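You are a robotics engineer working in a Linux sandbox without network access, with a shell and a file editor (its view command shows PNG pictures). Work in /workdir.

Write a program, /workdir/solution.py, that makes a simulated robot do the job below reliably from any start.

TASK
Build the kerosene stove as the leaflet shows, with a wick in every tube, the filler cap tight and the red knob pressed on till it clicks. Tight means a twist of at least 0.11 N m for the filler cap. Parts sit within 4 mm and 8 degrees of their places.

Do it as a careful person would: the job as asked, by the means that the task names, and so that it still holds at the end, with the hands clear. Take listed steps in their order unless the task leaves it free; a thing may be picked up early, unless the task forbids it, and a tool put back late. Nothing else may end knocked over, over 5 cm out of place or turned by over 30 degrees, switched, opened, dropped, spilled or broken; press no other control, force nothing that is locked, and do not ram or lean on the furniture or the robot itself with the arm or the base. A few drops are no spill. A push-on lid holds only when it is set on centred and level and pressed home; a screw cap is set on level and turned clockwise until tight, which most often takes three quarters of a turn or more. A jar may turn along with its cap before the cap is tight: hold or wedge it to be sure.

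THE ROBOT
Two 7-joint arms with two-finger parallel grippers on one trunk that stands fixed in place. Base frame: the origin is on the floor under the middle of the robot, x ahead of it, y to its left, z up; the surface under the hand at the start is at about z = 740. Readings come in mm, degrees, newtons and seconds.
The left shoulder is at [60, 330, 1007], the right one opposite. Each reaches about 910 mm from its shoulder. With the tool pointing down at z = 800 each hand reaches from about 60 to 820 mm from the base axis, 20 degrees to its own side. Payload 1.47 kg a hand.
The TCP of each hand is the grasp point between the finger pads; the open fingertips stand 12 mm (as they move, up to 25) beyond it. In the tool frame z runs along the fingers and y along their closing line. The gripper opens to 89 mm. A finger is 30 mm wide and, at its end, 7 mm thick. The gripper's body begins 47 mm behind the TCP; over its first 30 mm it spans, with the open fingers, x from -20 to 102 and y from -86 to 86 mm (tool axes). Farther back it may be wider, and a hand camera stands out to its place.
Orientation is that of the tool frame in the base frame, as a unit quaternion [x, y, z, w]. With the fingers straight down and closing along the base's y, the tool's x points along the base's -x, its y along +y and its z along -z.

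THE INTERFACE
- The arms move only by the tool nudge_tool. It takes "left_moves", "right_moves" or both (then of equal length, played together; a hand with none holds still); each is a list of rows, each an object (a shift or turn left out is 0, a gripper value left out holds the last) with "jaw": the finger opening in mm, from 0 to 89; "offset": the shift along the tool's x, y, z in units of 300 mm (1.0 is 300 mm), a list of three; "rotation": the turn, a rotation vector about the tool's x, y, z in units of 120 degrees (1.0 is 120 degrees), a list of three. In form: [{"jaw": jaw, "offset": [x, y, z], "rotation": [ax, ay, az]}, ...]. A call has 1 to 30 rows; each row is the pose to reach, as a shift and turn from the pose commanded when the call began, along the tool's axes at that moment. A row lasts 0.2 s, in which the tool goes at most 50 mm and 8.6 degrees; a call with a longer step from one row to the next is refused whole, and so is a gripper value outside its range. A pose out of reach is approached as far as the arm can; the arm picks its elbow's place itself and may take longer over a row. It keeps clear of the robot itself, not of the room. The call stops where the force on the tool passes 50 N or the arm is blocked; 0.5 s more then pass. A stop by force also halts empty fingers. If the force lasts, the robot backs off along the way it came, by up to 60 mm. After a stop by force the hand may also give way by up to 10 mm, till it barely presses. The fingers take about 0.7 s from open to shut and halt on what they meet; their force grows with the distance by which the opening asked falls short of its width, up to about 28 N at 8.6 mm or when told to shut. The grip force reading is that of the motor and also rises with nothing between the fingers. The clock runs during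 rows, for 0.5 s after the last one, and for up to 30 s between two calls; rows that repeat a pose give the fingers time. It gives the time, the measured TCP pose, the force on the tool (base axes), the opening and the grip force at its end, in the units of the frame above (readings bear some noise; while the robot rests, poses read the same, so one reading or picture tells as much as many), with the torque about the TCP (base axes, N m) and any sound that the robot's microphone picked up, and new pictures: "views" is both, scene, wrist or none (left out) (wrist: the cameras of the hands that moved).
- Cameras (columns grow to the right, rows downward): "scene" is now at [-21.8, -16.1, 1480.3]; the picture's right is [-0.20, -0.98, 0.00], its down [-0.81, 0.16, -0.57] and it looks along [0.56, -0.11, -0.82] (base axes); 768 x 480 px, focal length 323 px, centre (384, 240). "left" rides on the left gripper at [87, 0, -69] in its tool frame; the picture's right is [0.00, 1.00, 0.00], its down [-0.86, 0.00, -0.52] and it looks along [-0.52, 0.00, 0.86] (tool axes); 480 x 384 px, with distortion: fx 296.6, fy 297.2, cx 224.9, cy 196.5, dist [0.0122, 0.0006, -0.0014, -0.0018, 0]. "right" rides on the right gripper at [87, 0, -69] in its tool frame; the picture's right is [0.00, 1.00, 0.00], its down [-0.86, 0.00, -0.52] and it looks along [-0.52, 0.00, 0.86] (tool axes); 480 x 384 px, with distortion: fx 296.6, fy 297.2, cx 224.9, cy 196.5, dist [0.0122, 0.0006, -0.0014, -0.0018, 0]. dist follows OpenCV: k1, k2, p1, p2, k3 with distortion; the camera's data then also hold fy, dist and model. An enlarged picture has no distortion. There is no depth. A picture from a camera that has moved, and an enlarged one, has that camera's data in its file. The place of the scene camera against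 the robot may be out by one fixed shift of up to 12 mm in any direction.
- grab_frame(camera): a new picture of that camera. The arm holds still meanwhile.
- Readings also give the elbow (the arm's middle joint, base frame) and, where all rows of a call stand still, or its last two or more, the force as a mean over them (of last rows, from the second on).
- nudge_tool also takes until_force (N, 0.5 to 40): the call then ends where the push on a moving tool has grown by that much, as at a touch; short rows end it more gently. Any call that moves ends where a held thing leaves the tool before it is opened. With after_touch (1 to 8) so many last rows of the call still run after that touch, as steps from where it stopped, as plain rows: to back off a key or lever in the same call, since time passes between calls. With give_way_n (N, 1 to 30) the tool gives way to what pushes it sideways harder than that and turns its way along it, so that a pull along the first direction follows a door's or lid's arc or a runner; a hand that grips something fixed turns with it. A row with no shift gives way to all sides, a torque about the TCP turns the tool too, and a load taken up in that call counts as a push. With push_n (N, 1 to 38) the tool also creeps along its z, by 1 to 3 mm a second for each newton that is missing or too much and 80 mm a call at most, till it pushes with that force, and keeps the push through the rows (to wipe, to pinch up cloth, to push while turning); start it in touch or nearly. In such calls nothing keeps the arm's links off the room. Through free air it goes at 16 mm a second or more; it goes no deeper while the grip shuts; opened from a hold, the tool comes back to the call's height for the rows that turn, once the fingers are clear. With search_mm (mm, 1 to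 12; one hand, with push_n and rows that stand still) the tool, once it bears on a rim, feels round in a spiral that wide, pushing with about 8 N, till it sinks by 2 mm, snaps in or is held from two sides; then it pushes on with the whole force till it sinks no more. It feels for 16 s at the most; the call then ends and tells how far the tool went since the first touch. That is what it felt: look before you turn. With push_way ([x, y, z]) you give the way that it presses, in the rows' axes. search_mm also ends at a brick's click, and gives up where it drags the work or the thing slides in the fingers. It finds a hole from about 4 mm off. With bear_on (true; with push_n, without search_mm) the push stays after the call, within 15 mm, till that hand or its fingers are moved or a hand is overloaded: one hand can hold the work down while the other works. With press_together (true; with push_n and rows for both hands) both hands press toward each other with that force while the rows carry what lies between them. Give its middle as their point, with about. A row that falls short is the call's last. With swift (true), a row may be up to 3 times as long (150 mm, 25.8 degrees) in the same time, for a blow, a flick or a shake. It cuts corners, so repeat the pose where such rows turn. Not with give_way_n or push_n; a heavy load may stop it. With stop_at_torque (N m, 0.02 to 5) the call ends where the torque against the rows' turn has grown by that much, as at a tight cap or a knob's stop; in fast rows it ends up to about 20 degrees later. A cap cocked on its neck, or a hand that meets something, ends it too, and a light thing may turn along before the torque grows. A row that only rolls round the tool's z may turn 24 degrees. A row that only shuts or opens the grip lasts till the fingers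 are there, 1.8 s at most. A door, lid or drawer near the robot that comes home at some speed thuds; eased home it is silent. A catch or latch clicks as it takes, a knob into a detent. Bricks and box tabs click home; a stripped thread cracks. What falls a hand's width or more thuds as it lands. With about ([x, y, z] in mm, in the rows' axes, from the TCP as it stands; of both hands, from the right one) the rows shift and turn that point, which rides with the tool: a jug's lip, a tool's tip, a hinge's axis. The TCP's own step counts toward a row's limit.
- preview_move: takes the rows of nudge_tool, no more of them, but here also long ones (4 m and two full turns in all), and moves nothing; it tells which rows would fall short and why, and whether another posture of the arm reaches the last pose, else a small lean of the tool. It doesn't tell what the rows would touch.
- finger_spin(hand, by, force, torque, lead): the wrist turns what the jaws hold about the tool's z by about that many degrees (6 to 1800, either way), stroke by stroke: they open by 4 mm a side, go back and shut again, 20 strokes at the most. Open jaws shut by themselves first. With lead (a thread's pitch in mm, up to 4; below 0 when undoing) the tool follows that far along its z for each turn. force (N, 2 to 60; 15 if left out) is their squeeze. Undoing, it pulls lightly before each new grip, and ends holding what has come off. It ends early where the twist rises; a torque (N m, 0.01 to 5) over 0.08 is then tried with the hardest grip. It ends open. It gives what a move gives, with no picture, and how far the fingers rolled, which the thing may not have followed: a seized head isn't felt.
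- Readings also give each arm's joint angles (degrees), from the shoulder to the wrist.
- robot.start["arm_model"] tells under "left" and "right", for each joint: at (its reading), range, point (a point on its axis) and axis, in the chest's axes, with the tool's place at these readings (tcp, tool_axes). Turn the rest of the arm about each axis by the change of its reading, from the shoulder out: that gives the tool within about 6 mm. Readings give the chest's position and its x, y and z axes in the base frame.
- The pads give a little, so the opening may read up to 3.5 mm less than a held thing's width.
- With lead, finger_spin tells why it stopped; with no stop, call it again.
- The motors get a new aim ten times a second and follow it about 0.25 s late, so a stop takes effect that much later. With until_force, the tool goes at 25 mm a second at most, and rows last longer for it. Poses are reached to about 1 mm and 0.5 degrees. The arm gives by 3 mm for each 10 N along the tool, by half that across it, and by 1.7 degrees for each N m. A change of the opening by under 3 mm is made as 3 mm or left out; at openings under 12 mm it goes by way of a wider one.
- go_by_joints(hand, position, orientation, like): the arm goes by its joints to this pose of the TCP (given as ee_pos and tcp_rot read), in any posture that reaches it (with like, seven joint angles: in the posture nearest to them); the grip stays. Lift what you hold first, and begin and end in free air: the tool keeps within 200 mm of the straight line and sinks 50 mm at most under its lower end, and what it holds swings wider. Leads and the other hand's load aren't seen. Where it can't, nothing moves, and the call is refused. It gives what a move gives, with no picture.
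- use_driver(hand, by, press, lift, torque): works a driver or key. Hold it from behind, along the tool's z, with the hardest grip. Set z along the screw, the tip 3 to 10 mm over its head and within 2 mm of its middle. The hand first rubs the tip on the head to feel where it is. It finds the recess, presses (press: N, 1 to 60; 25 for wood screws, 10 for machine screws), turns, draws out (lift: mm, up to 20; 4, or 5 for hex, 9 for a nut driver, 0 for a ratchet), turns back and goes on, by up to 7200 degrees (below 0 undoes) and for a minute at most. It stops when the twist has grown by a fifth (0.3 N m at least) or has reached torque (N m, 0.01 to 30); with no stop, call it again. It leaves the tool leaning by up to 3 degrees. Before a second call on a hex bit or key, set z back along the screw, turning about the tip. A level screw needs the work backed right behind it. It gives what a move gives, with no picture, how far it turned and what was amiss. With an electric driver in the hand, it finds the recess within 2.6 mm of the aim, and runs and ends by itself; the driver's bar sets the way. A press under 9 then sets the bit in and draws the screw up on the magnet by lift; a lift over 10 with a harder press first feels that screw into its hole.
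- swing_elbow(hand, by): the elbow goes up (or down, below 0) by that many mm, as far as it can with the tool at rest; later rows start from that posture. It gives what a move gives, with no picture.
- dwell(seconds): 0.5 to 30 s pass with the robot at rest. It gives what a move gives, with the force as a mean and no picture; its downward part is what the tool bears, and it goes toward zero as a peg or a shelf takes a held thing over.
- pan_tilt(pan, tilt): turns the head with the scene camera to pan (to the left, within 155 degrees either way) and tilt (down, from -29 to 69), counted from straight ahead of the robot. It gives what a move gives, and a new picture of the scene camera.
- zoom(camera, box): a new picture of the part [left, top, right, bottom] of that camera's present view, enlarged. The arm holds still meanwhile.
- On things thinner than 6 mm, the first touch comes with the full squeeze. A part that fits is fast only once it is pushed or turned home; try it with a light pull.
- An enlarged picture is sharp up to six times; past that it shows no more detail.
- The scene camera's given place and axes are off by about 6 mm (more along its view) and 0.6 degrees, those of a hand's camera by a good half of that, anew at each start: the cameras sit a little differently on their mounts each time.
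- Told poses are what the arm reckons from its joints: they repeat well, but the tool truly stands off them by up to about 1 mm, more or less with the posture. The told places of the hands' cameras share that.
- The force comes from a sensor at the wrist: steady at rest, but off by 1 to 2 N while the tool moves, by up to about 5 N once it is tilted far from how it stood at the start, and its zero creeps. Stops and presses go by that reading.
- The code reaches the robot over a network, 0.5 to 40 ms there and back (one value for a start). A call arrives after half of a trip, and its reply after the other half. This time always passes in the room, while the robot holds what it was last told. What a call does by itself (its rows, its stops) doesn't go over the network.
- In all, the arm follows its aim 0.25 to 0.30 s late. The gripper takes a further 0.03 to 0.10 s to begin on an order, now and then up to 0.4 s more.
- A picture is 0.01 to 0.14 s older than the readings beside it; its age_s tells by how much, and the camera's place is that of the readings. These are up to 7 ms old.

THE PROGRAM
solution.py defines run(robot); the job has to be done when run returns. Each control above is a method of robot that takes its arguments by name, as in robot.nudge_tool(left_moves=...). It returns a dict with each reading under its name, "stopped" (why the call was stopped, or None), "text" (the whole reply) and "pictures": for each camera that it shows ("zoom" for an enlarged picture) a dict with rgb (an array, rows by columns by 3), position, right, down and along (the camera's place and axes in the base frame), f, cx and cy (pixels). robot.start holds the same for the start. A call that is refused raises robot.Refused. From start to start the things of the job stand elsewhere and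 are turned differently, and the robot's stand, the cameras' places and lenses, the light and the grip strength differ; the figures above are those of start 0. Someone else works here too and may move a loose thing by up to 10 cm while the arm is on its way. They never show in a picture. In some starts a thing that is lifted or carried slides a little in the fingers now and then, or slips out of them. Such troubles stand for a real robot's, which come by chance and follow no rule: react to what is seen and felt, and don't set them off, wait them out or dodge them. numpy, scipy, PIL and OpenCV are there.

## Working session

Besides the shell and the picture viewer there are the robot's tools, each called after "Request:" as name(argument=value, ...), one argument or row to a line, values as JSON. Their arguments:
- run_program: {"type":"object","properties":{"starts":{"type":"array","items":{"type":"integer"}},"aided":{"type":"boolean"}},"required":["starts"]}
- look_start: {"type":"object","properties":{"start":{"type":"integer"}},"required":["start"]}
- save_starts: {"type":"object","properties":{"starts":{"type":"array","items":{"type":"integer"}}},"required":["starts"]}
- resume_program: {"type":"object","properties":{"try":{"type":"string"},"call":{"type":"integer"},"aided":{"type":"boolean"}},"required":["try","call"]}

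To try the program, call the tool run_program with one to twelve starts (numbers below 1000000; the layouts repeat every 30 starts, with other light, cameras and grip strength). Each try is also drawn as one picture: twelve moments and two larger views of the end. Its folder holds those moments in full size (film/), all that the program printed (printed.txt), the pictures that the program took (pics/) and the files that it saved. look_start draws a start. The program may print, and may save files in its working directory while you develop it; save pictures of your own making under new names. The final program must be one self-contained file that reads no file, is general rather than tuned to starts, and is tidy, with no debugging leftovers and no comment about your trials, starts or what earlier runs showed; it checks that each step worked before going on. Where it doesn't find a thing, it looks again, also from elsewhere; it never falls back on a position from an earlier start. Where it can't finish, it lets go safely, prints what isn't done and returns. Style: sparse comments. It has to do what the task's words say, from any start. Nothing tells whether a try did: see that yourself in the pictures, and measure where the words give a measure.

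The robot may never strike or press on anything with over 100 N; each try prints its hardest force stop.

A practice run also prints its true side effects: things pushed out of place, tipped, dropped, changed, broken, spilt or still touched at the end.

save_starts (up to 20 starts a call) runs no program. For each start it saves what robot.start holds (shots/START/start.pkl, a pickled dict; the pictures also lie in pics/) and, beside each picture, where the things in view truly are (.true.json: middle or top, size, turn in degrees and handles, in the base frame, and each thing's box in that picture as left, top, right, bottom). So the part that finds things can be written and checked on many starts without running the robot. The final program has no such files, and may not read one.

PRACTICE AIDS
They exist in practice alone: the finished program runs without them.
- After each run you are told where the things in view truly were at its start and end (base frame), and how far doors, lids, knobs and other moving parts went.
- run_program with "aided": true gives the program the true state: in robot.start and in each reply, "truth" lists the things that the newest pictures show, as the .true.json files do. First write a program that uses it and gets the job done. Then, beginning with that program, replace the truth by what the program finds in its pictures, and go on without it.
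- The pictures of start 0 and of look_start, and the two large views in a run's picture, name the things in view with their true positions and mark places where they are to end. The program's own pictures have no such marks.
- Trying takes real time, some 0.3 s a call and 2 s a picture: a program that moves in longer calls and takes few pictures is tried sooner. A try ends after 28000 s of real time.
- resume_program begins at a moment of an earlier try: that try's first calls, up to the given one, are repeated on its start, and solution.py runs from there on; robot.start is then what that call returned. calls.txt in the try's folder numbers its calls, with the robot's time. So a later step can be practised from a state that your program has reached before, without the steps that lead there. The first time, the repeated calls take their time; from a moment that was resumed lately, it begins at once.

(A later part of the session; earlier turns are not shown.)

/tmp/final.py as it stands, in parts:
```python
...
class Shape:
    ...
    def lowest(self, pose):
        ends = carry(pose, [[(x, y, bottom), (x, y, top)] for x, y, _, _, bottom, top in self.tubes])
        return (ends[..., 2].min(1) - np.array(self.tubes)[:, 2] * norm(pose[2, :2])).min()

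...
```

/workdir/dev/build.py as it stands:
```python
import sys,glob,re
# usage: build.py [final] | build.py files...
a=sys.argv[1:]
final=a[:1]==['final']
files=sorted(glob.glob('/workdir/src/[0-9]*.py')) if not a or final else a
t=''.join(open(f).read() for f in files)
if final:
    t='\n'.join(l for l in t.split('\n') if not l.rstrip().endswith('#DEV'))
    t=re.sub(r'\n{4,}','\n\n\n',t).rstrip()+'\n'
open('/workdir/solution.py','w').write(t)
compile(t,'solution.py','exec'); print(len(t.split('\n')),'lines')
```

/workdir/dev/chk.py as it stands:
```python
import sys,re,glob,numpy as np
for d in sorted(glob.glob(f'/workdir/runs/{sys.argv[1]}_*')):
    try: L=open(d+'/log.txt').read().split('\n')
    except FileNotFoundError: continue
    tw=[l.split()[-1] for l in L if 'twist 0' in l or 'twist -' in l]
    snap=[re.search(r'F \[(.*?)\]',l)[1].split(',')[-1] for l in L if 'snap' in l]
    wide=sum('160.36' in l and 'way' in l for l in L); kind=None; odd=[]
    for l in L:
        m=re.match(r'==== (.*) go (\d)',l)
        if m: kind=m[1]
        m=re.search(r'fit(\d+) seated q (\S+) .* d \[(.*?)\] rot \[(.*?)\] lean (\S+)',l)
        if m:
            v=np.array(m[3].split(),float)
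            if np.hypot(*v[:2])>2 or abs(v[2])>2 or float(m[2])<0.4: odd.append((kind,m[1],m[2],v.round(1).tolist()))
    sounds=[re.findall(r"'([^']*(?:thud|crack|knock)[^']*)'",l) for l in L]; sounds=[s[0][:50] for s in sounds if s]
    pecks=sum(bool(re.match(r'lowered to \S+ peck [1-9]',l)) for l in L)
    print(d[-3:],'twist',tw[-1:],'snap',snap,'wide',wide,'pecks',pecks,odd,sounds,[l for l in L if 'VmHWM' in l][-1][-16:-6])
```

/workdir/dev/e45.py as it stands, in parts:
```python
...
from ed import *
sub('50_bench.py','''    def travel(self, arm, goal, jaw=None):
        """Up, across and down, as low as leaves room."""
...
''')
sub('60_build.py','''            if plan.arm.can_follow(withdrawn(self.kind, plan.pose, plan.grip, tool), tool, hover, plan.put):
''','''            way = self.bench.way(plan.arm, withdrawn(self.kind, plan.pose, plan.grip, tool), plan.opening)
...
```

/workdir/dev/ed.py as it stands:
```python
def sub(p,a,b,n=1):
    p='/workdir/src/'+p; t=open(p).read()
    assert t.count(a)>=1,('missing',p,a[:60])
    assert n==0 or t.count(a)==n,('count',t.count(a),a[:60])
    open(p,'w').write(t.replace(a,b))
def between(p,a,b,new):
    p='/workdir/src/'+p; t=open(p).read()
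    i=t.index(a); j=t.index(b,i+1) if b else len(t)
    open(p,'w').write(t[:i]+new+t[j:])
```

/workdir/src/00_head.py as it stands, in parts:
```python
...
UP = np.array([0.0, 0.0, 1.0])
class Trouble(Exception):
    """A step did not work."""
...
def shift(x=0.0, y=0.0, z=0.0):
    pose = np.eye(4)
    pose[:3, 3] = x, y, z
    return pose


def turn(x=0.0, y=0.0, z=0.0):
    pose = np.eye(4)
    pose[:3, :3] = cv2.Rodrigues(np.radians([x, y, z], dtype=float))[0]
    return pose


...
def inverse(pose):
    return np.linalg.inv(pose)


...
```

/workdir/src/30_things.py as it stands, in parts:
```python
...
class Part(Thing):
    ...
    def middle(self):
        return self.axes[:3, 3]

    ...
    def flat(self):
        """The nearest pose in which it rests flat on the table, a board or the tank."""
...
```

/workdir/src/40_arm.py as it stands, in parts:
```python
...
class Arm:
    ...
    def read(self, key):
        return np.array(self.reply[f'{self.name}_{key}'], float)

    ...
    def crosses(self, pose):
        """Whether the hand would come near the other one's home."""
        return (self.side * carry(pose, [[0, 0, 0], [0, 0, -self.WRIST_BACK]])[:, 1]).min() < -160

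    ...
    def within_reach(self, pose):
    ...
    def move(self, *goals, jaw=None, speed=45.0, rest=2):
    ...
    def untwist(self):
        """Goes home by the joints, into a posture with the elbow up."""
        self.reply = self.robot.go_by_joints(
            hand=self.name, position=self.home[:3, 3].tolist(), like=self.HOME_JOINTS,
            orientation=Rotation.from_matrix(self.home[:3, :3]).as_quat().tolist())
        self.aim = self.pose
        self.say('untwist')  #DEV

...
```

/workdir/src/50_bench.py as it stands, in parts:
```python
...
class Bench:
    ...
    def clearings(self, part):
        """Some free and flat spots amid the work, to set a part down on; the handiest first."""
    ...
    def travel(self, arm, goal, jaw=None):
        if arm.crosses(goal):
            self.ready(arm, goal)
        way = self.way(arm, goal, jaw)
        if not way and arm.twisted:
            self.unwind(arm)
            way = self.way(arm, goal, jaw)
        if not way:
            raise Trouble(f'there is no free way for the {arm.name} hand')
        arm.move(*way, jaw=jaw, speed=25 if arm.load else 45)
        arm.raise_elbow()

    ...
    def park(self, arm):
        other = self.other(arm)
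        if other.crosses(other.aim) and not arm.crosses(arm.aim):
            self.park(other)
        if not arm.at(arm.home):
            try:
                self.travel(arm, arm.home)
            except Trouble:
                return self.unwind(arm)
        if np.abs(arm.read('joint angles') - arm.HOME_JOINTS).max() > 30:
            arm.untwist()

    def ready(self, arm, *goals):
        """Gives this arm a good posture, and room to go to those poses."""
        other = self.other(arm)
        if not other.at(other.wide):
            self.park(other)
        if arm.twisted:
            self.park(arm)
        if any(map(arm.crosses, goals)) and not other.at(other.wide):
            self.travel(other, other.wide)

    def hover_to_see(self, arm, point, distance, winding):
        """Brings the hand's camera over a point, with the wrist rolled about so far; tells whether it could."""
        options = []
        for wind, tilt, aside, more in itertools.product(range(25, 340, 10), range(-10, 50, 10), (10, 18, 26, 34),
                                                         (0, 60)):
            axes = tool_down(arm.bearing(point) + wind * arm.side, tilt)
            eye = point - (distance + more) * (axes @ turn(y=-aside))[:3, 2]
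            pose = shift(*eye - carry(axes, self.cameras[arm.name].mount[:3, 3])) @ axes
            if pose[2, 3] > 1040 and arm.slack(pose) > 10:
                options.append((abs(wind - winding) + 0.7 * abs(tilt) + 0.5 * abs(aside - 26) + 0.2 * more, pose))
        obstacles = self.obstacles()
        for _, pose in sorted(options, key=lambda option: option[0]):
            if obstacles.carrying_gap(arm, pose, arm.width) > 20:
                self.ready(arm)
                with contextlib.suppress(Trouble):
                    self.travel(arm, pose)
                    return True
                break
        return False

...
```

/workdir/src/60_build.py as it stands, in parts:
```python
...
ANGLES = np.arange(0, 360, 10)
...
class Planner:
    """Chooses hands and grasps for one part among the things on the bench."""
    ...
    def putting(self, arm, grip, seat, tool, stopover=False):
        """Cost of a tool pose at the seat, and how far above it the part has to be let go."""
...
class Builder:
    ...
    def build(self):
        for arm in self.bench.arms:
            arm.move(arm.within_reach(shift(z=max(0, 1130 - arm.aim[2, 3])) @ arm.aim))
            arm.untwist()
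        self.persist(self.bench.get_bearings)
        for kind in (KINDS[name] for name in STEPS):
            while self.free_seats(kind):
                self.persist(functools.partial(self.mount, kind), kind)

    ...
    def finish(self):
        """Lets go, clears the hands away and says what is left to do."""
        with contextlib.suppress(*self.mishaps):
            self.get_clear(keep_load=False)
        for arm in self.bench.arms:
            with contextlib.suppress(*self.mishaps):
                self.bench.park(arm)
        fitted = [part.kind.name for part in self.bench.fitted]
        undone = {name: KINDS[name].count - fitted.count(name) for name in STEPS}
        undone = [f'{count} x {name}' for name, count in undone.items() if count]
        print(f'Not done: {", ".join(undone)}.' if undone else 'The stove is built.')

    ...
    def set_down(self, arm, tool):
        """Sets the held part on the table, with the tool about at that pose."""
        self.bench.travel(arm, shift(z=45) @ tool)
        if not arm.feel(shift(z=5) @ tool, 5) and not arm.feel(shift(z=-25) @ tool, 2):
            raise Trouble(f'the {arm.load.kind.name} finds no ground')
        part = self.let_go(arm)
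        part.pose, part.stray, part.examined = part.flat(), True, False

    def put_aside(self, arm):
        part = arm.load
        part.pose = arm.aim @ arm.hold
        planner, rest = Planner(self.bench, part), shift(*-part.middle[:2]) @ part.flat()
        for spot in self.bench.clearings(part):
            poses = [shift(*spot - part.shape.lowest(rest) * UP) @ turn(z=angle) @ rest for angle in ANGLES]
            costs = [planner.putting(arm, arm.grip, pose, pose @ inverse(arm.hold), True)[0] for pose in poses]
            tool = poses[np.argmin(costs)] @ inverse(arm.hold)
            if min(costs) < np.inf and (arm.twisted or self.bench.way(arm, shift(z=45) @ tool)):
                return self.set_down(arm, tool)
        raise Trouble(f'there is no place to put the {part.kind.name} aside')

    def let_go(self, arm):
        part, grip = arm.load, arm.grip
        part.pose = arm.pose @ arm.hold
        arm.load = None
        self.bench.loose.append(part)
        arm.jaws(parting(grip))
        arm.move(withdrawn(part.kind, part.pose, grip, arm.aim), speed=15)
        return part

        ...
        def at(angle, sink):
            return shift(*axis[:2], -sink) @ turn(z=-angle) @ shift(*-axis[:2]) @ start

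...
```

```bash
cd /workdir && python3 - <<'E'
import sys; sys.path.insert(0,'dev')
from ed import *
sub('50_bench.py',"""        if arm.crosses(goal):
            self.ready(arm, goal)
        way =""","""        self.make_room(arm, goal)
        way =""")
between('50_bench.py',"        if np.abs(arm.read('joint angles') - arm.HOME_JOINTS).max() > 30:","    def hover_to_see(","""        if np.abs(arm.read('joint angles') - arm.HOME_JOINTS).max() > 30:
            with contextlib.suppress(self.robot.Refused):
                arm.untwist()

    def make_room(self, arm, *goals):
        other = self.other(arm)
        if any(map(arm.crosses, goals)) and not other.at(other.wide):
            self.park(other)
            self.travel(other, other.wide)

    def ready(self, arm, *goals):
        \"\"\"Gives this arm a good posture, and room to go to those poses.\"\"\"
        other = self.other(arm)
        if not other.at(other.wide):
            self.park(other)
        if arm.twisted:
            self.park(arm)
        self.make_room(arm, *goals)

""")
between('60_build.py',"    def put_aside(self, arm):","    def let_go(","""    def put_aside(self, arm):
        part, tools = arm.load, []
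        part.pose = arm.aim @ arm.hold
        planner, rest = Planner(self.bench, part), shift(*-part.middle[:2]) @ part.flat()
        for spot in self.bench.clearings(part):
            poses = [shift(*spot - part.shape.lowest(rest) * UP) @ turn(z=angle) @ rest for angle in ANGLES]
            costs = [planner.putting(arm, arm.grip, pose, pose @ inverse(arm.hold), True)[0] for pose in poses]
            if min(costs) < np.inf:
                tools.append(poses[np.argmin(costs)] @ inverse(arm.hold))
                if self.bench.way(arm, shift(z=45) @ tools[-1]):
                    return self.set_down(arm, tools[-1])
        if not tools:
            raise Trouble(f'there is no place to put the {part.kind.name} aside')
        self.set_down(arm, tools[0])

""")
E
python3 dev/build.py; grep -n "untwist()" src/*.py
```

```text
2401 lines
src/50_bench.py:149:                return arm.untwist()
src/50_bench.py:166:                arm.untwist()
src/60_build.py:276:            arm.untwist()
```

```bash
cd /workdir && python3 - <<'E'
import sys; sys.path.insert(0,'dev')
from ed import *
sub('50_bench.py',"""        if other.crosses(other.aim) and not arm.crosses(arm.aim):
            self.park(other)
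        if not arm.at(arm.home):
""","""        if not arm.at(arm.home):
            if other.crosses(other.aim) and not arm.crosses(arm.aim):
                self.park(other)
""")
sub('60_build.py',"""            arm.move(arm.within_reach(shift(z=max(0, 1130 - arm.aim[2, 3])) @ arm.aim))
            arm.untwist()
""","""            with contextlib.suppress(*self.mishaps):
                arm.move(arm.within_reach(shift(z=max(0, 1130 - arm.aim[2, 3])) @ arm.aim))
                arm.untwist()
""")
E
python3 dev/build.py; sed -n 128,185p src/50_bench.py; cp -r src src_bak_1320
```

```text
2402 lines
                    way = [b for a, b in zip(way, way[1:]) if not np.allclose(a, b, atol=0.001)] or [goal]
                    return way if arm.can_follow(*way) else None
        return None

    def travel(self, arm, goal, jaw=None):
        self.make_room(arm, goal)
        way = self.way(arm, goal, jaw)
        if not way and arm.twisted:
            self.unwind(arm)
            way = self.way(arm, goal, jaw)
        if not way:
            raise Trouble(f'there is no free way for the {arm.name} hand')
        arm.move(*way, jaw=jaw, speed=25 if arm.load else 45)
        arm.raise_elbow()

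    def unwind(self, arm):
        """Takes an arm home by its joints, from as high as it can rise."""
        for height in range(1170, 960, -50):
            way = self.way(arm, arm.within_reach(shift(z=max(0, height - arm.aim[2, 3])) @ arm.aim))
            if way:
                arm.move(*way, speed=25)
                return arm.untwist()
        raise Trouble(f'the {arm.name} arm is stuck')

    def other(self, arm):
        return self.arms[arm.side > 0]

    def park(self, arm):
        other = self.other(arm)
        if not arm.at(arm.home):
            if other.crosses(other.aim) and not arm.crosses(arm.aim):
                self.park(other)
            try:
                self.travel(arm, arm.home)
            except Trouble:
                return self.unwind(arm)
        if np.abs(arm.read('joint angles') - arm.HOME_JOINTS).max() > 30:
            with contextlib.suppress(self.robot.Refused):
                arm.untwist()

    def make_room(self, arm, *goals):
        other = self.other(arm)
        if any(map(arm.crosses, goals)) and not other.at(other.wide):
            self.park(other)
            self.travel(other, other.wide)

    def ready(self, arm, *goals):
        """Gives this arm a good posture, and room to go to those poses."""
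        other = self.other(arm)
        if not other.at(other.wide):
            self.park(other)
        if arm.twisted:
            self.park(arm)
        self.make_room(arm, *goals)

    def hover_to_see(self, arm, point, distance, winding):
        """Brings the hand's camera over a point, with the wrist rolled about so far; tells whether it could."""
        options = []
```

Request:
run_program(
  starts=[202,210,211,212,213,214,215,216,217,219],
)

```text
start 202: the program ran to its end; ended at 1154 s after 696 calls; force stops 0; side effects: none; picture: runs/041_start202/film.png
truly, at the start (base frame, mm): stove tank middle [526.0, 48.0, 790.0], turned -83.0 degrees; wick middle [418.0, 454.0, 776.0], turned -90.0 degrees; wick middle [418.0, 414.0, 776.0], turned -90.0 degrees; wick middle [418.0, 374.0, 776.0], turned -90.0 degrees; wick middle [418.0, 334.0, 776.0], turned -90.0 degrees; wick middle [418.0, 294.0, 776.0], turned -90.0 degrees; wick middle [460.0, 454.0, 776.0], turned -90.0 degrees; wick middle [460.0, 414.0, 776.0], turned -90.0 degrees; wick middle [460.0, 374.0, 776.0], turned -90.0 degrees; wick middle [460.0, 334.0, 776.0], turned -90.0 degrees; wick middle [460.0, 294.0, 776.0], turned -90.0 degrees; inner sleeve middle [735.0, -29.0, 782.0], turned -130.0 degrees; outer sleeve middle [433.0, -386.0, 798.0], turned -3.0 degrees; heat shield middle [654.0, -351.0, 805.0], turned -163.0 degrees; flame spreader middle [563.0, -140.0, 762.0], turned -90.0 degrees; stove leg middle [400.0, -130.0, 818.0], turned -90.0 degrees
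truly, at the end (base frame, mm): stove tank middle [527.0, 47.0, 790.0], turned -83.0 degrees; wick middle [483.0, 42.0, 838.0], turned -143.0 degrees; wick middle [494.0, 17.0, 838.0], turned -143.0 degrees; wick middle [518.0, 4.0, 838.0], turned -133.0 degrees; wick middle [545.0, 7.0, 838.0], turned -122.0 degrees; wick middle [565.0, 26.0, 838.0], turned -113.0 degrees; wick middle [488.0, 68.0, 838.0], turned -138.0 degrees; wick middle [507.0, 87.0, 838.0], turned -114.0 degrees; wick middle [535.0, 90.0, 838.0], turned -123.0 degrees; wick middle [559.0, 77.0, 838.0], turned -113.0 degrees; wick middle [571.0, 53.0, 838.0], turned -113.0 degrees; inner sleeve middle [527.0, 48.0, 853.0], turned -119.0 degrees; outer sleeve middle [526.0, 47.0, 853.0], turned 43.0 degrees; heat shield middle [526.0, 48.0, 852.0], turned -115.0 degrees; flame spreader middle [527.0, 49.0, 901.0], turned -73.0 degrees; stove leg middle [470.0, 123.0, 864.0], turned -73.0 degrees
Trying again: the inner sleeve is not where it was.
The stove is built.

start 210: the program ran to its end; ended at 1011 s after 610 calls; force stops 0; side effects: none; picture: runs/041_start210/film.png
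truly, at the start (base frame, mm): stove tank middle [442.0, -39.0, 790.0], turned 176.0 degrees; wick middle [304.0, 354.0, 776.0], turned -91.0 degrees; wick middle [303.0, 314.0, 776.0], turned -91.0 degrees; wick middle [302.0, 274.0, 776.0], turned -91.0 degrees; wick middle [301.0, 235.0, 776.0], turned -91.0 degrees; wick middle [300.0, 195.0, 776.0], turned -91.0 degrees; wick middle [346.0, 353.0, 776.0], turned -91.0 degrees; wick middle [345.0, 313.0, 776.0], turned -91.0 degrees; wick middle [344.0, 273.0, 776.0], turned -91.0 degrees; wick middle [343.0, 233.0, 776.0], turned -91.0 degrees; wick middle [342.0, 193.0, 776.0], turned -91.0 degrees; inner sleeve middle [347.0, -324.0, 791.0], turned 99.0 degrees; outer sleeve middle [325.0, -488.0, 796.0], turned 131.0 degrees; heat shield middle [594.0, -417.0, 806.0], turned -13.0 degrees; flame spreader middle [481.0, -259.0, 762.0], turned 93.0 degrees; stove leg middle [318.0, -239.0, 818.0], turned -87.0 degrees
truly, at the end (base frame, mm): stove tank middle [442.0, -39.0, 790.0], turned 176.0 degrees; wick middle [465.0, -77.0, 838.0], turned -116.0 degrees; wick middle [402.0, -22.0, 838.0], turned -148.0 degrees; wick middle [419.0, -1.0, 838.0], turned -131.0 degrees; wick middle [445.0, 4.0, 838.0], turned -126.0 degrees; wick middle [471.0, -6.0, 838.0], turned -106.0 degrees; wick middle [485.0, -29.0, 838.0], turned -106.0 degrees; inner sleeve middle [443.0, -40.0, 853.0], turned 134.0 degrees; outer sleeve middle [442.0, -40.0, 853.0], turned -162.0 degrees; heat shield middle [442.0, -40.0, 852.0], turned 28.0 degrees; flame spreader middle [443.0, -40.0, 901.0], turned 118.0 degrees; stove leg middle [364.0, 15.0, 864.0], turned -49.0 degrees; stove leg middle [435.0, -134.0, 864.0],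 turned -81.0 degrees; stove leg middle [528.0, 2.0, 864.0], turned -61.0 degrees; pot ring middle [442.0, -40.0, 933.0], turned 175.0 degrees; filler cap middle [357.0, -80.0, 810.0], turned 2.0 degrees
The stove is built.

start 211: the program ran to its end; ended at 998 s after 600 calls; force stops 0; side effects: none; picture: runs/041_start211/film.png
truly, at the start (base frame, mm): stove tank middle [476.0, 62.0, 790.0], turned -81.0 degrees; wick middle [295.0, 455.0, 776.0], turned -90.0 degrees; wick middle [295.0, 415.0, 776.0], turned -90.0 degrees; wick middle [295.0, 375.0, 776.0], turned -90.0 degrees; wick middle [295.0, 335.0, 776.0], turned -90.0 degrees; wick middle [295.0, 295.0, 776.0], turned -90.0 degrees; wick middle [337.0, 455.0, 776.0], turned -90.0 degrees; wick middle [337.0, 415.0, 776.0], turned -90.0 degrees; wick middle [337.0, 375.0, 776.0], turned -90.0 degrees; wick middle [337.0, 335.0, 776.0], turned -90.0 degrees; wick middle [337.0, 295.0, 776.0], turned -90.0 degrees; inner sleeve middle [754.0, -74.0, 782.0], turned 17.0 degrees; outer sleeve middle [298.0, -350.0, 797.0], turned 171.0 degrees; heat shield middle [493.0, -308.0, 806.0], turned 175.0 degrees; flame spreader middle [463.0, -140.0, 762.0], turned -90.0 degrees; stove leg middle [300.0, -130.0, 818.0], turned -90.0 degrees
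truly, at the end (base frame, mm): stove tank middle [475.0, 62.0, 790.0], turned -81.0 degrees; wick middle [495.0, 23.0, 838.0], turned 179.0 degrees; wick middle [436.0, 82.0, 838.0], turned -146.0 degrees; wick middle [456.0, 102.0, 838.0], turned -135.0 degrees; wick middle [482.0, 106.0, 838.0], turned -126.0 degrees; wick middle [507.0, 93.0, 838.0], turned -121.0 degrees; wick middle [519.0, 69.0, 838.0], turned -111.0 degrees; inner sleeve middle [476.0, 63.0, 853.0], turned 41.0 degrees; outer sleeve middle [476.0, 62.0, 853.0], turned -49.0 degrees; heat shield middle [475.0, 62.0, 852.0], turned -152.0 degrees; flame spreader middle [477.0, 63.0, 901.0], turned -71.0 degrees; stove leg middle [415.0, 137.0, 864.0], turned -71.0 degrees; stove leg middle [441.0, -26.0, 864.0], turned -96.0 degrees; stove leg middle [569.0, 77.0, 864.0], turned -81.0 degrees; pot ring middle [475.0, 62.0, 933.0], turned 158.0 degrees; filler cap middle [535.0, -11.0, 810.0], turned -6.0 degrees
The stove is built.

start 212: the program ran to its end; ended at 1023 s after 620 calls; force stops 0; side effects: none; picture: runs/041_start212/film.png
truly, at the start (base frame, mm): stove tank middle [528.0, 72.0, 790.0], turned -96.0 degrees; wick middle [345.0, 455.0, 776.0], turned -90.0 degrees; wick middle [345.0, 415.0, 776.0], turned -90.0 degrees; wick middle [345.0, 375.0, 776.0], turned -90.0 degrees; wick middle [345.0, 335.0, 776.0], turned -90.0 degrees; wick middle [345.0, 295.0, 776.0], turned -90.0 degrees; wick middle [387.0, 455.0, 776.0], turned -90.0 degrees; wick middle [387.0, 415.0, 776.0], turned -90.0 degrees; wick middle [387.0, 375.0, 776.0], turned -90.0 degrees; wick middle [387.0, 335.0, 776.0], turned -90.0 degrees; wick middle [387.0,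 295.0, 776.0], turned -90.0 degrees; inner sleeve middle [646.0, -159.0, 791.0], turned -35.0 degrees; outer sleeve middle [415.0, -332.0, 799.0], turned -58.0 degrees; heat shield middle [627.0, -355.0, 804.0], turned 20.0 degrees; flame spreader middle [526.0, -144.0, 762.0], turned -98.0 degrees; stove leg middle [366.0, -110.0, 818.0], turned -98.0 degrees
truly, at the end (base frame, mm): stove tank middle [529.0, 72.0, 790.0], turned -95.0 degrees; wick middle [486.0, 77.0, 838.0], turned -157.0 degrees; wick middle [496.0, 102.0, 838.0], turned -135.0 degrees; wick middle [519.0, 116.0, 838.0], turned -113.0 degrees; wick middle [547.0, 113.0, 838.0], turned -116.0 degrees; wick middle [567.0, 95.0, 838.0], turned -105.0 degrees; wick middle [491.0, 50.0, 838.0], turned -121.0 degrees; wick middle [512.0, 32.0, 838.0], turned -140.0 degrees; wick middle [539.0, 29.0, 838.0], turned -128.0 degrees; wick middle [563.0, 44.0, 838.0], turned -125.0 degrees; wick middle [573.0, 68.0, 838.0], turned -113.0 degrees; inner sleeve middle [529.0, 73.0, 853.0], turned -10.0 degrees; outer sleeve middle [529.0, 71.0, 853.0], turned -18.0 degrees; heat shield middle [529.0, 72.0, 852.0], turned 60.0 degrees; flame spreader middle [529.0, 73.0, 901.0], turned -79.0 degrees; stove leg middle [474.0, -5.0, 864.0], turned -84.0 degrees
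The stove is built.

start 213: the program ran to its end; ended at 974 s after 603 calls; force stops 0; side effects: none; picture: runs/041_start213/film.png
truly, at the start (base frame, mm): stove tank middle [485.0, 11.0, 790.0], turned -91.0 degrees; wick middle [302.0, 401.0, 776.0], turned -91.0 degrees; wick middle [301.0, 361.0, 776.0], turned -91.0 degrees; wick middle [300.0, 321.0, 776.0], turned -91.0 degrees; wick middle [299.0, 281.0, 776.0], turned -91.0 degrees; wick middle [298.0, 241.0, 776.0], turned -91.0 degrees; wick middle [344.0, 400.0, 776.0], turned -91.0 degrees; wick middle [343.0, 360.0, 776.0], turned -91.0 degrees; wick middle [342.0, 320.0, 776.0], turned -91.0 degrees; wick middle [341.0, 280.0, 776.0], turned -91.0 degrees; wick middle [340.0, 240.0, 776.0], turned -91.0 degrees; inner sleeve middle [608.0, -214.0, 788.0], turned 5.0 degrees; outer sleeve middle [378.0, -423.0, 799.0], turned -106.0 degrees; heat shield middle [555.0, -401.0, 804.0], turned -171.0 degrees; flame spreader middle [450.0, -228.0, 762.0], turned 137.0 degrees; stove leg middle [289.0, -176.0, 818.0], turned -93.0 degrees
truly, at the end (base frame, mm): stove tank middle [484.0, 12.0, 790.0], turned -92.0 degrees; wick middle [499.0, 53.0, 838.0], turned -113.0 degrees; wick middle [448.0, -13.0, 838.0], turned -143.0 degrees; wick middle [469.0, -30.0, 838.0], turned -138.0 degrees; wick middle [496.0, -30.0, 838.0], turned -128.0 degrees; wick middle [520.0, -15.0, 838.0], turned -123.0 degrees; wick middle [528.0, 10.0, 838.0], turned -108.0 degrees; inner sleeve middle [484.0, 12.0, 853.0], turned 34.0 degrees; outer sleeve middle [484.0, 13.0, 853.0], turned -47.0 degrees; heat shield middle [484.0, 12.0, 852.0], turned -119.0 degrees; flame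 spreader middle [485.0, 13.0, 901.0], turned 160.0 degrees; stove leg middle [434.0, -69.0, 864.0], turned -124.0 degrees; stove leg middle [439.0, 95.0, 864.0], turned -74.0 degrees; stove leg middle [579.0, 9.0, 864.0], turned -84.0 degrees; pot ring middle [485.0, 12.0, 933.0], turned -91.0 degrees; filler cap middle [529.0, -71.0, 810.0], turned 1.0 degrees
The stove is built.

start 214: the program ran to its end; ended at 993 s after 613 calls; force stops 0; side effects: none; picture: runs/041_start214/film.png
truly, at the start (base frame, mm): stove tank middle [549.0, -61.0, 790.0], turned -91.0 degrees; wick middle [395.0, 355.0, 776.0], turned -90.0 degrees; wick middle [395.0, 315.0, 776.0], turned -90.0 degrees; wick middle [395.0, 275.0, 776.0], turned -90.0 degrees; wick middle [395.0, 235.0, 776.0], turned -90.0 degrees; wick middle [395.0, 195.0, 776.0], turned -90.0 degrees; wick middle [437.0, 355.0, 776.0], turned -90.0 degrees; wick middle [437.0, 315.0, 776.0], turned -90.0 degrees; wick middle [437.0, 275.0, 776.0], turned -90.0 degrees; wick middle [437.0, 235.0, 776.0], turned -90.0 degrees; wick middle [437.0, 195.0, 776.0], turned -90.0 degrees; inner sleeve middle [470.0, -314.0, 791.0], turned 162.0 degrees; outer sleeve middle [421.0, -488.0, 797.0], turned -137.0 degrees; heat shield middle [644.0, -413.0, 806.0], turned 175.0 degrees; flame spreader middle [563.0, -240.0, 762.0], turned -90.0 degrees; stove leg middle [400.0, -230.0, 818.0], turned -90.0 degrees
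truly, at the end (base frame, mm): stove tank middle [550.0, -62.0, 790.0], turned -91.0 degrees; wick middle [506.0, -61.0, 838.0], turned -142.0 degrees; wick middle [514.0, -35.0, 838.0], turned -121.0 degrees; wick middle [537.0, -20.0, 838.0], turned -121.0 degrees; wick middle [563.0, -20.0, 838.0], turned -106.0 degrees; wick middle [586.0, -37.0, 838.0], turned -101.0 degrees; wick middle [514.0, -87.0, 838.0], turned -141.0 degrees; wick middle [535.0, -103.0, 838.0], turned -131.0 degrees; wick middle [563.0, -103.0, 838.0], turned -121.0 degrees; wick middle [584.0, -89.0, 838.0], turned -116.0 degrees; wick middle [594.0, -62.0, 838.0], turned -106.0 degrees; outer sleeve middle [550.0, -63.0, 853.0], turned -79.0 degrees; heat shield middle [549.0, -61.0, 852.0], turned -151.0 degrees; flame spreader middle [549.0, -61.0, 901.0], turned -71.0 degrees; stove leg middle [501.0, -143.0, 864.0], turned -91.0 degrees; stove leg middle [503.0, 22.0, 864.0], turned -62.0 degrees
The stove is built.

start 215: the program ran to its end; ended at 1029 s after 610 calls; force stops 0; side effects: none; picture: runs/041_start215/film.png
truly, at the start (base frame, mm): stove tank middle [520.0, -51.0, 790.0], turned -93.0 degrees; wick middle [387.0, 350.0, 776.0], turned -89.0 degrees; wick middle [388.0, 310.0, 776.0], turned -89.0 degrees; wick middle [389.0, 270.0, 776.0], turned -89.0 degrees; wick middle [390.0, 230.0, 776.0], turned -89.0 degrees; wick middle [390.0, 190.0, 776.0], turned -89.0 degrees; wick middle [429.0, 351.0, 776.0], turned -89.0 degrees; wick middle [430.0, 311.0, 776.0], turned -89.0 degrees; wick middle [431.0, 271.0, 776.0], turned -89.0 degrees; wick middle [432.0, 231.0, 776.0], turned -89.0 degrees; wick middle [432.0, 191.0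, 776.0], turned -89.0 degrees; inner sleeve middle [795.0, -73.0, 782.0], turned -179.0 degrees; outer sleeve middle [402.0, -456.0, 797.0], turned 95.0 degrees; heat shield middle [656.0, -431.0, 806.0], turned 6.0 degrees; flame spreader middle [563.0, -240.0, 762.0], turned -90.0 degrees; stove leg middle [400.0, -230.0, 818.0], turned -90.0 degrees
truly, at the end (base frame, mm): stove tank middle [521.0, -51.0, 790.0], turned -93.0 degrees; wick middle [477.0, -48.0, 838.0], turned -131.0 degrees; wick middle [487.0, -23.0, 838.0], turned -126.0 degrees; wick middle [509.0, -9.0, 838.0], turned -117.0 degrees; wick middle [536.0, -9.0, 838.0], turned -106.0 degrees; wick middle [558.0, -26.0, 838.0], turned -101.0 degrees; wick middle [484.0, -75.0, 838.0], turned -136.0 degrees; wick middle [505.0, -93.0, 838.0], turned -128.0 degrees; wick middle [533.0, -94.0, 838.0], turned -121.0 degrees; wick middle [555.0, -79.0, 838.0], turned -113.0 degrees; wick middle [565.0, -53.0, 838.0], turned -106.0 degrees; inner sleeve middle [521.0, -51.0, 853.0], turned -179.0 degrees; outer sleeve middle [521.0, -50.0, 853.0], turned 143.0 degrees; heat shield middle [520.0, -51.0, 852.0], turned 43.0 degrees; flame spreader middle [522.0, -52.0, 901.0], turned -68.0 degrees; stove leg middle [469.0, -130.0, 864.0], turned -88.0 degrees
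The stove is built.

start 216: the program ran to its end; ended at 1007 s after 615 calls; force stops 0; side effects: none; picture: runs/041_start216/film.png
truly, at the start (base frame, mm): stove tank middle [473.0, -38.0, 790.0], turned 83.0 degrees; wick middle [295.0, 355.0, 776.0], turned -90.0 degrees; wick middle [295.0, 315.0, 776.0], turned -90.0 degrees; wick middle [295.0, 275.0, 776.0], turned -90.0 degrees; wick middle [295.0, 235.0, 776.0], turned -90.0 degrees; wick middle [295.0, 195.0, 776.0], turned -90.0 degrees; wick middle [337.0, 355.0, 776.0], turned -90.0 degrees; wick middle [337.0, 315.0, 776.0], turned -90.0 degrees; wick middle [337.0, 275.0, 776.0], turned -90.0 degrees; wick middle [337.0, 235.0, 776.0], turned -90.0 degrees; wick middle [337.0, 195.0, 776.0], turned -90.0 degrees; inner sleeve middle [670.0, -224.0, 782.0], turned -69.0 degrees; outer sleeve middle [305.0, -404.0, 799.0], turned 28.0 degrees; heat shield middle [544.0, -420.0, 806.0], turned 148.0 degrees; flame spreader middle [463.0, -240.0, 762.0], turned -90.0 degrees; stove leg middle [300.0, -230.0, 818.0], turned -90.0 degrees
truly, at the end (base frame, mm): stove tank middle [473.0, -37.0, 790.0], turned 83.0 degrees; wick middle [491.0, 2.0, 838.0], turned -107.0 degrees; wick middle [481.0, -81.0, 838.0], turned -122.0 degrees; inner sleeve middle [472.0, -37.0, 853.0], turned -41.0 degrees; outer sleeve middle [473.0, -37.0, 853.0], turned 81.0 degrees; heat shield middle [472.0, -37.0, 852.0], turned -164.0 degrees; flame spreader middle [471.0, -37.0, 901.0], turned -67.0 degrees; stove leg middle [379.0, -26.0, 864.0], turned -66.0 degrees; stove leg middle [510.0, -124.0, 864.0], turned -97.0 degrees; stove leg middle [530.0, 39.0, 864.0], turned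 -67.0 degrees; pot ring middle [473.0, -38.0, 933.0], turned -157.0 degrees; filler cap middle [436.0, 49.0, 810.0], turned -76.0 degrees; wick knob middle [566.0, -49.0, 817.0], turned -25.0 degrees; burner board middle [435.0, -335.0, 759.0], turned -90.0 degrees; wick board middle [435.0, 255.0, 753.0], turned -90.0 degrees
The stove is built.

start 217: the program ran to its end; ended at 1088 s after 679 calls; force stops 0; side effects: none; picture: runs/041_start217/film.png
truly, at the start (base frame, mm): stove tank middle [499.0, 51.0, 790.0], turned 7.0 degrees; wick middle [281.0, 459.0, 776.0], turned -90.0 degrees; wick middle [281.0, 419.0, 776.0], turned -90.0 degrees; wick middle [281.0, 379.0, 776.0], turned -90.0 degrees; wick middle [281.0, 339.0, 776.0], turned -90.0 degrees; wick middle [281.0, 299.0, 776.0], turned -90.0 degrees; wick middle [323.0, 459.0, 776.0], turned -90.0 degrees; wick middle [323.0, 419.0, 776.0], turned -90.0 degrees; wick middle [323.0, 379.0, 776.0], turned -90.0 degrees; wick middle [323.0, 339.0, 776.0], turned -90.0 degrees; wick middle [323.0, 299.0, 776.0], turned -90.0 degrees; inner sleeve middle [560.0, -140.0, 791.0], turned -90.0 degrees; outer sleeve middle [301.0, -226.0, 799.0], turned 111.0 degrees; heat shield middle [537.0, -300.0, 806.0], turned -54.0 degrees; flame spreader middle [463.0, -140.0, 762.0], turned -90.0 degrees; stove leg middle [300.0, -130.0, 818.0], turned -90.0 degrees
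truly, at the end (base frame, mm): stove tank middle [498.0, 52.0, 790.0], turned 8.0 degrees; wick middle [519.0, 91.0, 838.0], turned -123.0 degrees; wick middle [529.0, 20.0, 838.0], turned -129.0 degrees; inner sleeve middle [499.0, 53.0, 853.0], turned -67.0 degrees; outer sleeve middle [499.0, 52.0, 853.0], turned 175.0 degrees; heat shield middle [498.0, 52.0, 852.0], turned -16.0 degrees; flame spreader middle [500.0, 53.0, 901.0], turned -72.0 degrees; stove leg middle [423.0, -6.0, 864.0], turned -73.0 degrees; stove leg middle [485.0, 146.0, 864.0], turned -72.0 degrees; stove leg middle [586.0, 16.0, 864.0], turned -85.0 degrees; pot ring middle [499.0, 53.0, 933.0], turned 128.0 degrees; wick knob middle [511.0, -41.0, 817.0], turned -61.0 degrees; wick board middle [420.0, 359.0, 753.0], turned -90.0 degrees; burner board middle [435.0, -235.0, 759.0], turned -90.0 degrees
Trying again: the inner sleeve is not where it was.
The stove is built.

start 219: the program ran to its end; ended at 1617 s after 969 calls; force stops 0; side effects: none; picture: runs/041_start219/film.png
truly, at the start (base frame, mm): stove tank middle [723.0, 12.0, 790.0], turned -90.0 degrees; wick middle [552.0, 411.0, 776.0], turned -93.0 degrees; wick middle [550.0, 371.0, 776.0], turned -93.0 degrees; wick middle [547.0, 331.0, 776.0], turned -93.0 degrees; wick middle [545.0, 291.0, 776.0], turned -93.0 degrees; wick middle [542.0, 251.0, 776.0], turned -93.0 degrees; wick middle [594.0, 408.0, 776.0], turned -93.0 degrees; wick middle [592.0, 369.0, 776.0], turned -93.0 degrees; wick middle [589.0, 329.0, 776.0], turned -93.0 degrees; wick middle [587.0, 289.0, 776.0], turned -93.0 degrees; wick middle [584.0, 249.0, 776.0], turned -93.0 degrees; inner sleeve middle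 [855.0, -164.0, 788.0], turned -53.0 degrees; outer sleeve middle [563.0, -367.0, 799.0], turned -161.0 degrees; heat shield middle [756.0, -390.0, 806.0], turned 25.0 degrees; flame spreader middle [712.0, -214.0, 762.0], turned 147.0 degrees; stove leg middle [550.0, -180.0, 818.0], turned -90.0 degrees
truly, at the end (base frame, mm): stove tank middle [721.0, 10.0, 790.0], turned -90.0 degrees; wick middle [677.0, 10.0, 838.0], turned -132.0 degrees; wick middle [685.0, -16.0, 838.0], turned -129.0 degrees; wick middle [708.0, 51.0, 838.0], turned -126.0 degrees; wick middle [735.0, 51.0, 838.0], turned -113.0 degrees; wick middle [757.0, 35.0, 838.0], turned -152.0 degrees; wick middle [686.0, 36.0, 838.0], turned -128.0 degrees; wick middle [707.0, -32.0, 838.0], turned -143.0 degrees; wick middle [734.0, -33.0, 838.0], turned -147.0 degrees; wick middle [757.0, -17.0, 838.0], turned -146.0 degrees; wick middle [765.0, 9.0, 838.0], turned -143.0 degrees; inner sleeve middle [721.0, 9.0, 853.0], turned -77.0 degrees; outer sleeve middle [722.0, 10.0, 853.0], turned -144.0 degrees; heat shield middle [721.0, 10.0, 852.0], turned -13.0 degrees; flame spreader middle [722.0, 8.0, 901.0], turned 131.0 degrees; stove leg middle [674.0, 92.0, 864.0], turned -64.0 degrees
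Trying again: the fingers met something on the way to the red knob.
Trying again: the fingers met something on the way to the red knob.
Trying again: the fingers met something on the way to the red knob.
Trying again: the heat shield cannot be set down as it is held.
Trying again: the heat shield cannot be set down as it is held.
The stove is built.
```

```bash
cd /workdir; python3 dev/chk.py 041
```

```text
202 twist ['0.188'] snap [' 16.9'] wide 1 pecks 0 [('leg', '139', '0.78', [2.0, -0.6, 0.7])] [] t  343156 
210 twist ['0.183'] snap [' 21.0'] wide 0 pecks 0 [] [] t  276196 
211 twist ['0.213'] snap [' 17.7'] wide 0 pecks 0 [] [] t  284308 
212 twist ['0.197'] snap [' 20.9'] wide 1 pecks 0 [] [] t  283404 
213 twist ['0.188'] snap [' 19.4'] wide 0 pecks 0 [] [] t  280944 
214 twist ['0.182'] snap [' 19.2'] wide 0 pecks 1 [] [] t  285992 
215 twist ['0.351'] snap [' 18.5'] wide 0 pecks 0 [] [] t  289864 
216 twist ['0.188'] snap [' 18.7'] wide 0 pecks 0 [] [] t  278844 
217 twist ['0.181'] snap [' 16.0'] wide 0 pecks 3 [] [] t  345416 
219 twist ['0.244'] snap [' 15.7'] wide 1 pecks 0 [('wick', '65', '0.39', [0.1, -0.2, 0.4]), ('wick', '73', '0.35', [0.1, -0.1, 0.8]), ('leg', '166', '0.67', [1.4, -1.7, -1.3])] [] t  397632 
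```

```bash
cd /workdir && L=runs/041_start219/log.txt; grep -v "preview every\|tank q\|near\|  way \|settle\|^noted" $L | awk '/==== red knob go 0/,/==== filler cap go 0/' | grep "^plan\|^shove\|TROUBLE\|examined\|refit\|====\|stopped\|spin\|held" | cut -c1-215; echo; grep -v "preview every\|tank q\|near\|  way \|settle\|^noted" $L | awk '/==== heat shield go 0/,/==== leg go 0/' | grep "^plan\|^shove\|TROUBLE\|examined\|refit\|====\|stopped\|spin\|held\|preview" | cut -c1-215
```

```text
==== red knob go 0 t 159 cpu 29
plan red knob cost 78.7 left slant 37 30 wind 104 114 open 43 level 18 stopover True cpu 36
  fit1 refit q 0.67 [('l', 258, 0.73), ('s', 92, 0.51)] at [723.71 152.73 752.03] d [-0.03 -0.74 -0.48] rot [ 0.2 -0.  -0.2] lean 83.6 sd [0.24 0.5  0.5  0.14 0.22]
    play12 t 183.6 l [724.3, 148.5, 805.4] y88 l37 F [-0.1, 1.6, 2.2] Tz 0.06 w 42.8 q [24, 59, -35, 66, 70, 76, -116] b40 e [ 0.7 -0.  34.1] ["stopped in row 6 (left hand): the force on the tool changed by as much 
TROUBLE the fingers met something on the way to the red knob 
==== red knob go 1 t 185 cpu 37
plan red knob cost 80.2 left slant 36 30 wind 104 114 open 43 level 18 stopover True cpu 49
  fit2 refit q 0.66 [('l', 260, 0.71), ('s', 91, 0.52)] at [723.7  152.61 752.07] d [-0.   -0.11  0.05] rot [ 0. -0. -0.] lean 83.6 sd [0.23 0.5  0.5  0.14 0.22]
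    play12 t 249.8 l [724.0, 148.0, 805.8] y88 l36 F [-0.4, 0.9, 3.6] Tz 0.08 w 42.8 q [22, 58, -31, 66, 67, 74, -115] b41 e [ 0.4 -0.4 34.4] ["stopped in row 6 (left hand): the force on the tool changed by as much 
TROUBLE the fingers met something on the way to the red knob 
==== red knob go 2 t 251 cpu 50
   examined red knob q 0.68 [723.16 142.15 753.56]
plan red knob cost 78.4 left slant 37 30 wind 104 114 open 43 level 18 stopover True cpu 72
  fit3 refit q 0.67 [('l', 258, 0.73), ('s', 91, 0.51)] at [723.56 152.68 752.05] d [ 0.11 -0.9  -0.21] rot [ 0.1 -0.  -0.2] lean 83.6 sd [0.23 0.5  0.5  0.14 0.22]
    play12 t 352.7 l [723.1, 148.3, 805.7] y89 l36 F [-0.6, 0.7, 3.1] Tz 0.1 w 42.8 q [25, 59, -36, 67, 70, 76, -116] b40 e [-0.3 -0.2 34.4] ["stopped in row 6 (left hand): the force on the tool changed by as much a
TROUBLE the fingers met something on the way to the red knob 
==== red knob go 3 t 354 cpu 73
   examined red knob q 0.67 [723.24 142.12 754.06]
plan red knob cost 79.2 left slant 37 30 wind 104 114 open 43 level 18 stopover True cpu 98
  fit4 refit q 0.68 [('l', 258, 0.74), ('s', 92, 0.51)] at [723.7  153.03 752.02] d [ 0.17 -0.51 -0.73] rot [ 0.1 -0.  -0.2] lean 83.5 sd [0.24 0.5  0.5  0.14 0.22]
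    play17 t 476.2 l [532.4, 115.6, 775.1] y90 l30 F [-0.2, 0.3, 3.1] Tz 0.04 w 27.6 q [24, 24, -8, 122, 59, 36, -122] b16 e [ 0.8 -1.1 27.6] ["stopped in row 5 (left hand): the force on the tool changed by as much 
plan red knob cost 45.4 left slant 37 53 wind 116 251 open 43 level 25 stopover False cpu 101
  fit5 refit q 0.60 [('l', 276, 0.61)] at [533.25 123.72 752.42] d [ 0.25  1.79 -1.38] rot [-6.2  0.   0.4] lean 83.8 sd [0.45 0.46 0.25 0.29 0.27]
spin cost 13.2 rise 0.0 spin 215
  fit8 held q 0.75 [('l', 143, 0.77)] at [627.15   9.79 829.98] d [-1.7  -0.38 -1.01] rot [ 0.1 -0.2  0. ] lean 0.2 sd [0.12 0.13 0.38 0.78 0.7 ]
    play5 t 526.4 l [615.1, -0.8, 835.1] y-145 l53 F [1.1, -1.4, -2.0] Tz 0.17 w 27.6 q [67, 44, -29, 94, -47, 47, 115] b19 e [ 0.2 -0.5  2.8] ["stopped in row 5 (left hand): the force on the tool changed by as much
==== filler cap go 0 t 537 cpu 119

==== heat shield go 0 t 1254 cpu 202
plan heat shield cost 24.1 right slant 22 22 wind 210 208 open 20 level 101 stopover False cpu 204
  fit123 refit q 0.82 [('r', 229, 0.85), ('s', 258, 0.79)] at [ 755.26 -388.95  748.84] d [-2.52  1.56  1.16] rot [0.  0.1 0. ] lean 0.1 sd [0.26 0.28 0.11 0.06 0.06]
spin cost 20.0 rise 0.0 spin 210
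  fit126 held q 0.84 [('r', 193, 0.85), ('s', 242, 0.83)] at [715.96  13.39 930.21] d [-5.14  4.06 -2.93] rot [1.3 1.8 0. ] lean 2.3 sd [0.13 0.15 0.24 0.07 0.06]
  fit129 held q 0.85 [('r', 195, 0.86), ('s', 231, 0.84)] at [721.04   9.96 932.98] d [-0.19 -0.2  -0.27] rot [ 0.   0.1 -0. ] lean 0.2 sd [0.13 0.15 0.24 0.07 0.06]
spin cost inf rise 0 spin 0
TROUBLE the heat shield cannot be set down as it is held 
==== heat shield go 1 t 1283 cpu 208
spin cost inf rise 0 spin 0
TROUBLE the heat shield cannot be set down as it is held 
==== heat shield go 2 t 1293 cpu 209
    play10 t 1311.3 r [539.3, 172.5, 878.4] y170 l22 F [-0.5, -0.7, -2.6] Tz 0.04 w 4.0 q [32, 48, 33, 69, -50, 67, 84] b50 e [0.4 0.1 4.2] ["stopped in row 10 (right hand): the force on the tool changed by as much 
   examined heat shield q 0.82 [534.03 103.74 801.75]
plan heat shield cost 25.2 left slant 20 22 wind 163 161 open 20 level 101 stopover False cpu 222
  fit130 refit q 0.74 [('l', 202, 0.78), ('s', 163, 0.7)] at [535.   107.06 744.83] d [ 0.55 -0.4   0.46] rot [ 0. -0. -0.] lean 3.8 sd [0.32 0.37 0.24 0.1  0.07]
spin cost 20.0 rise 0.0 spin 180
  fit133 held q 0.85 [('l', 180, 0.84), ('s', 224, 0.86)] at [717.46  14.86 927.42] d [-5.04  4.05 -6.16] rot [0.9 1.1 0. ] lean 1.6 sd [0.16 0.21 0.32 0.08 0.07]
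  fit136 held q 0.86 [('l', 182, 0.88), ('s', 222, 0.85)] at [721.25  11.39 933.58] d [0.06 0.08 0.2 ] rot [0. 0. 0.] lean 0.3 sd [0.15 0.18 0.32 0.07 0.07]
spin cost 22.6 rise 0.0 spin 0
  fit139 held q 0.85 [('l', 177, 0.88), ('s', 222, 0.83)] at [721.04  11.34 934.1 ] d [-0.21 -0.05  0.52] rot [-0. -0.  0.] lean 0.3 sd [0.14 0.17 0.29 0.07 0.07]
  fit142 held q 0.83 [('l', 129, 0.81), ('s', 202, 0.83)] at [721.12  11.4  839.06] d [-0.25 -0.86 -1.61] rot [-0.3  0.4  0. ] lean 0.1 sd [0.15 0.2  0.46 0.1  0.08]
==== leg go 0 t 1438 cpu 232
```

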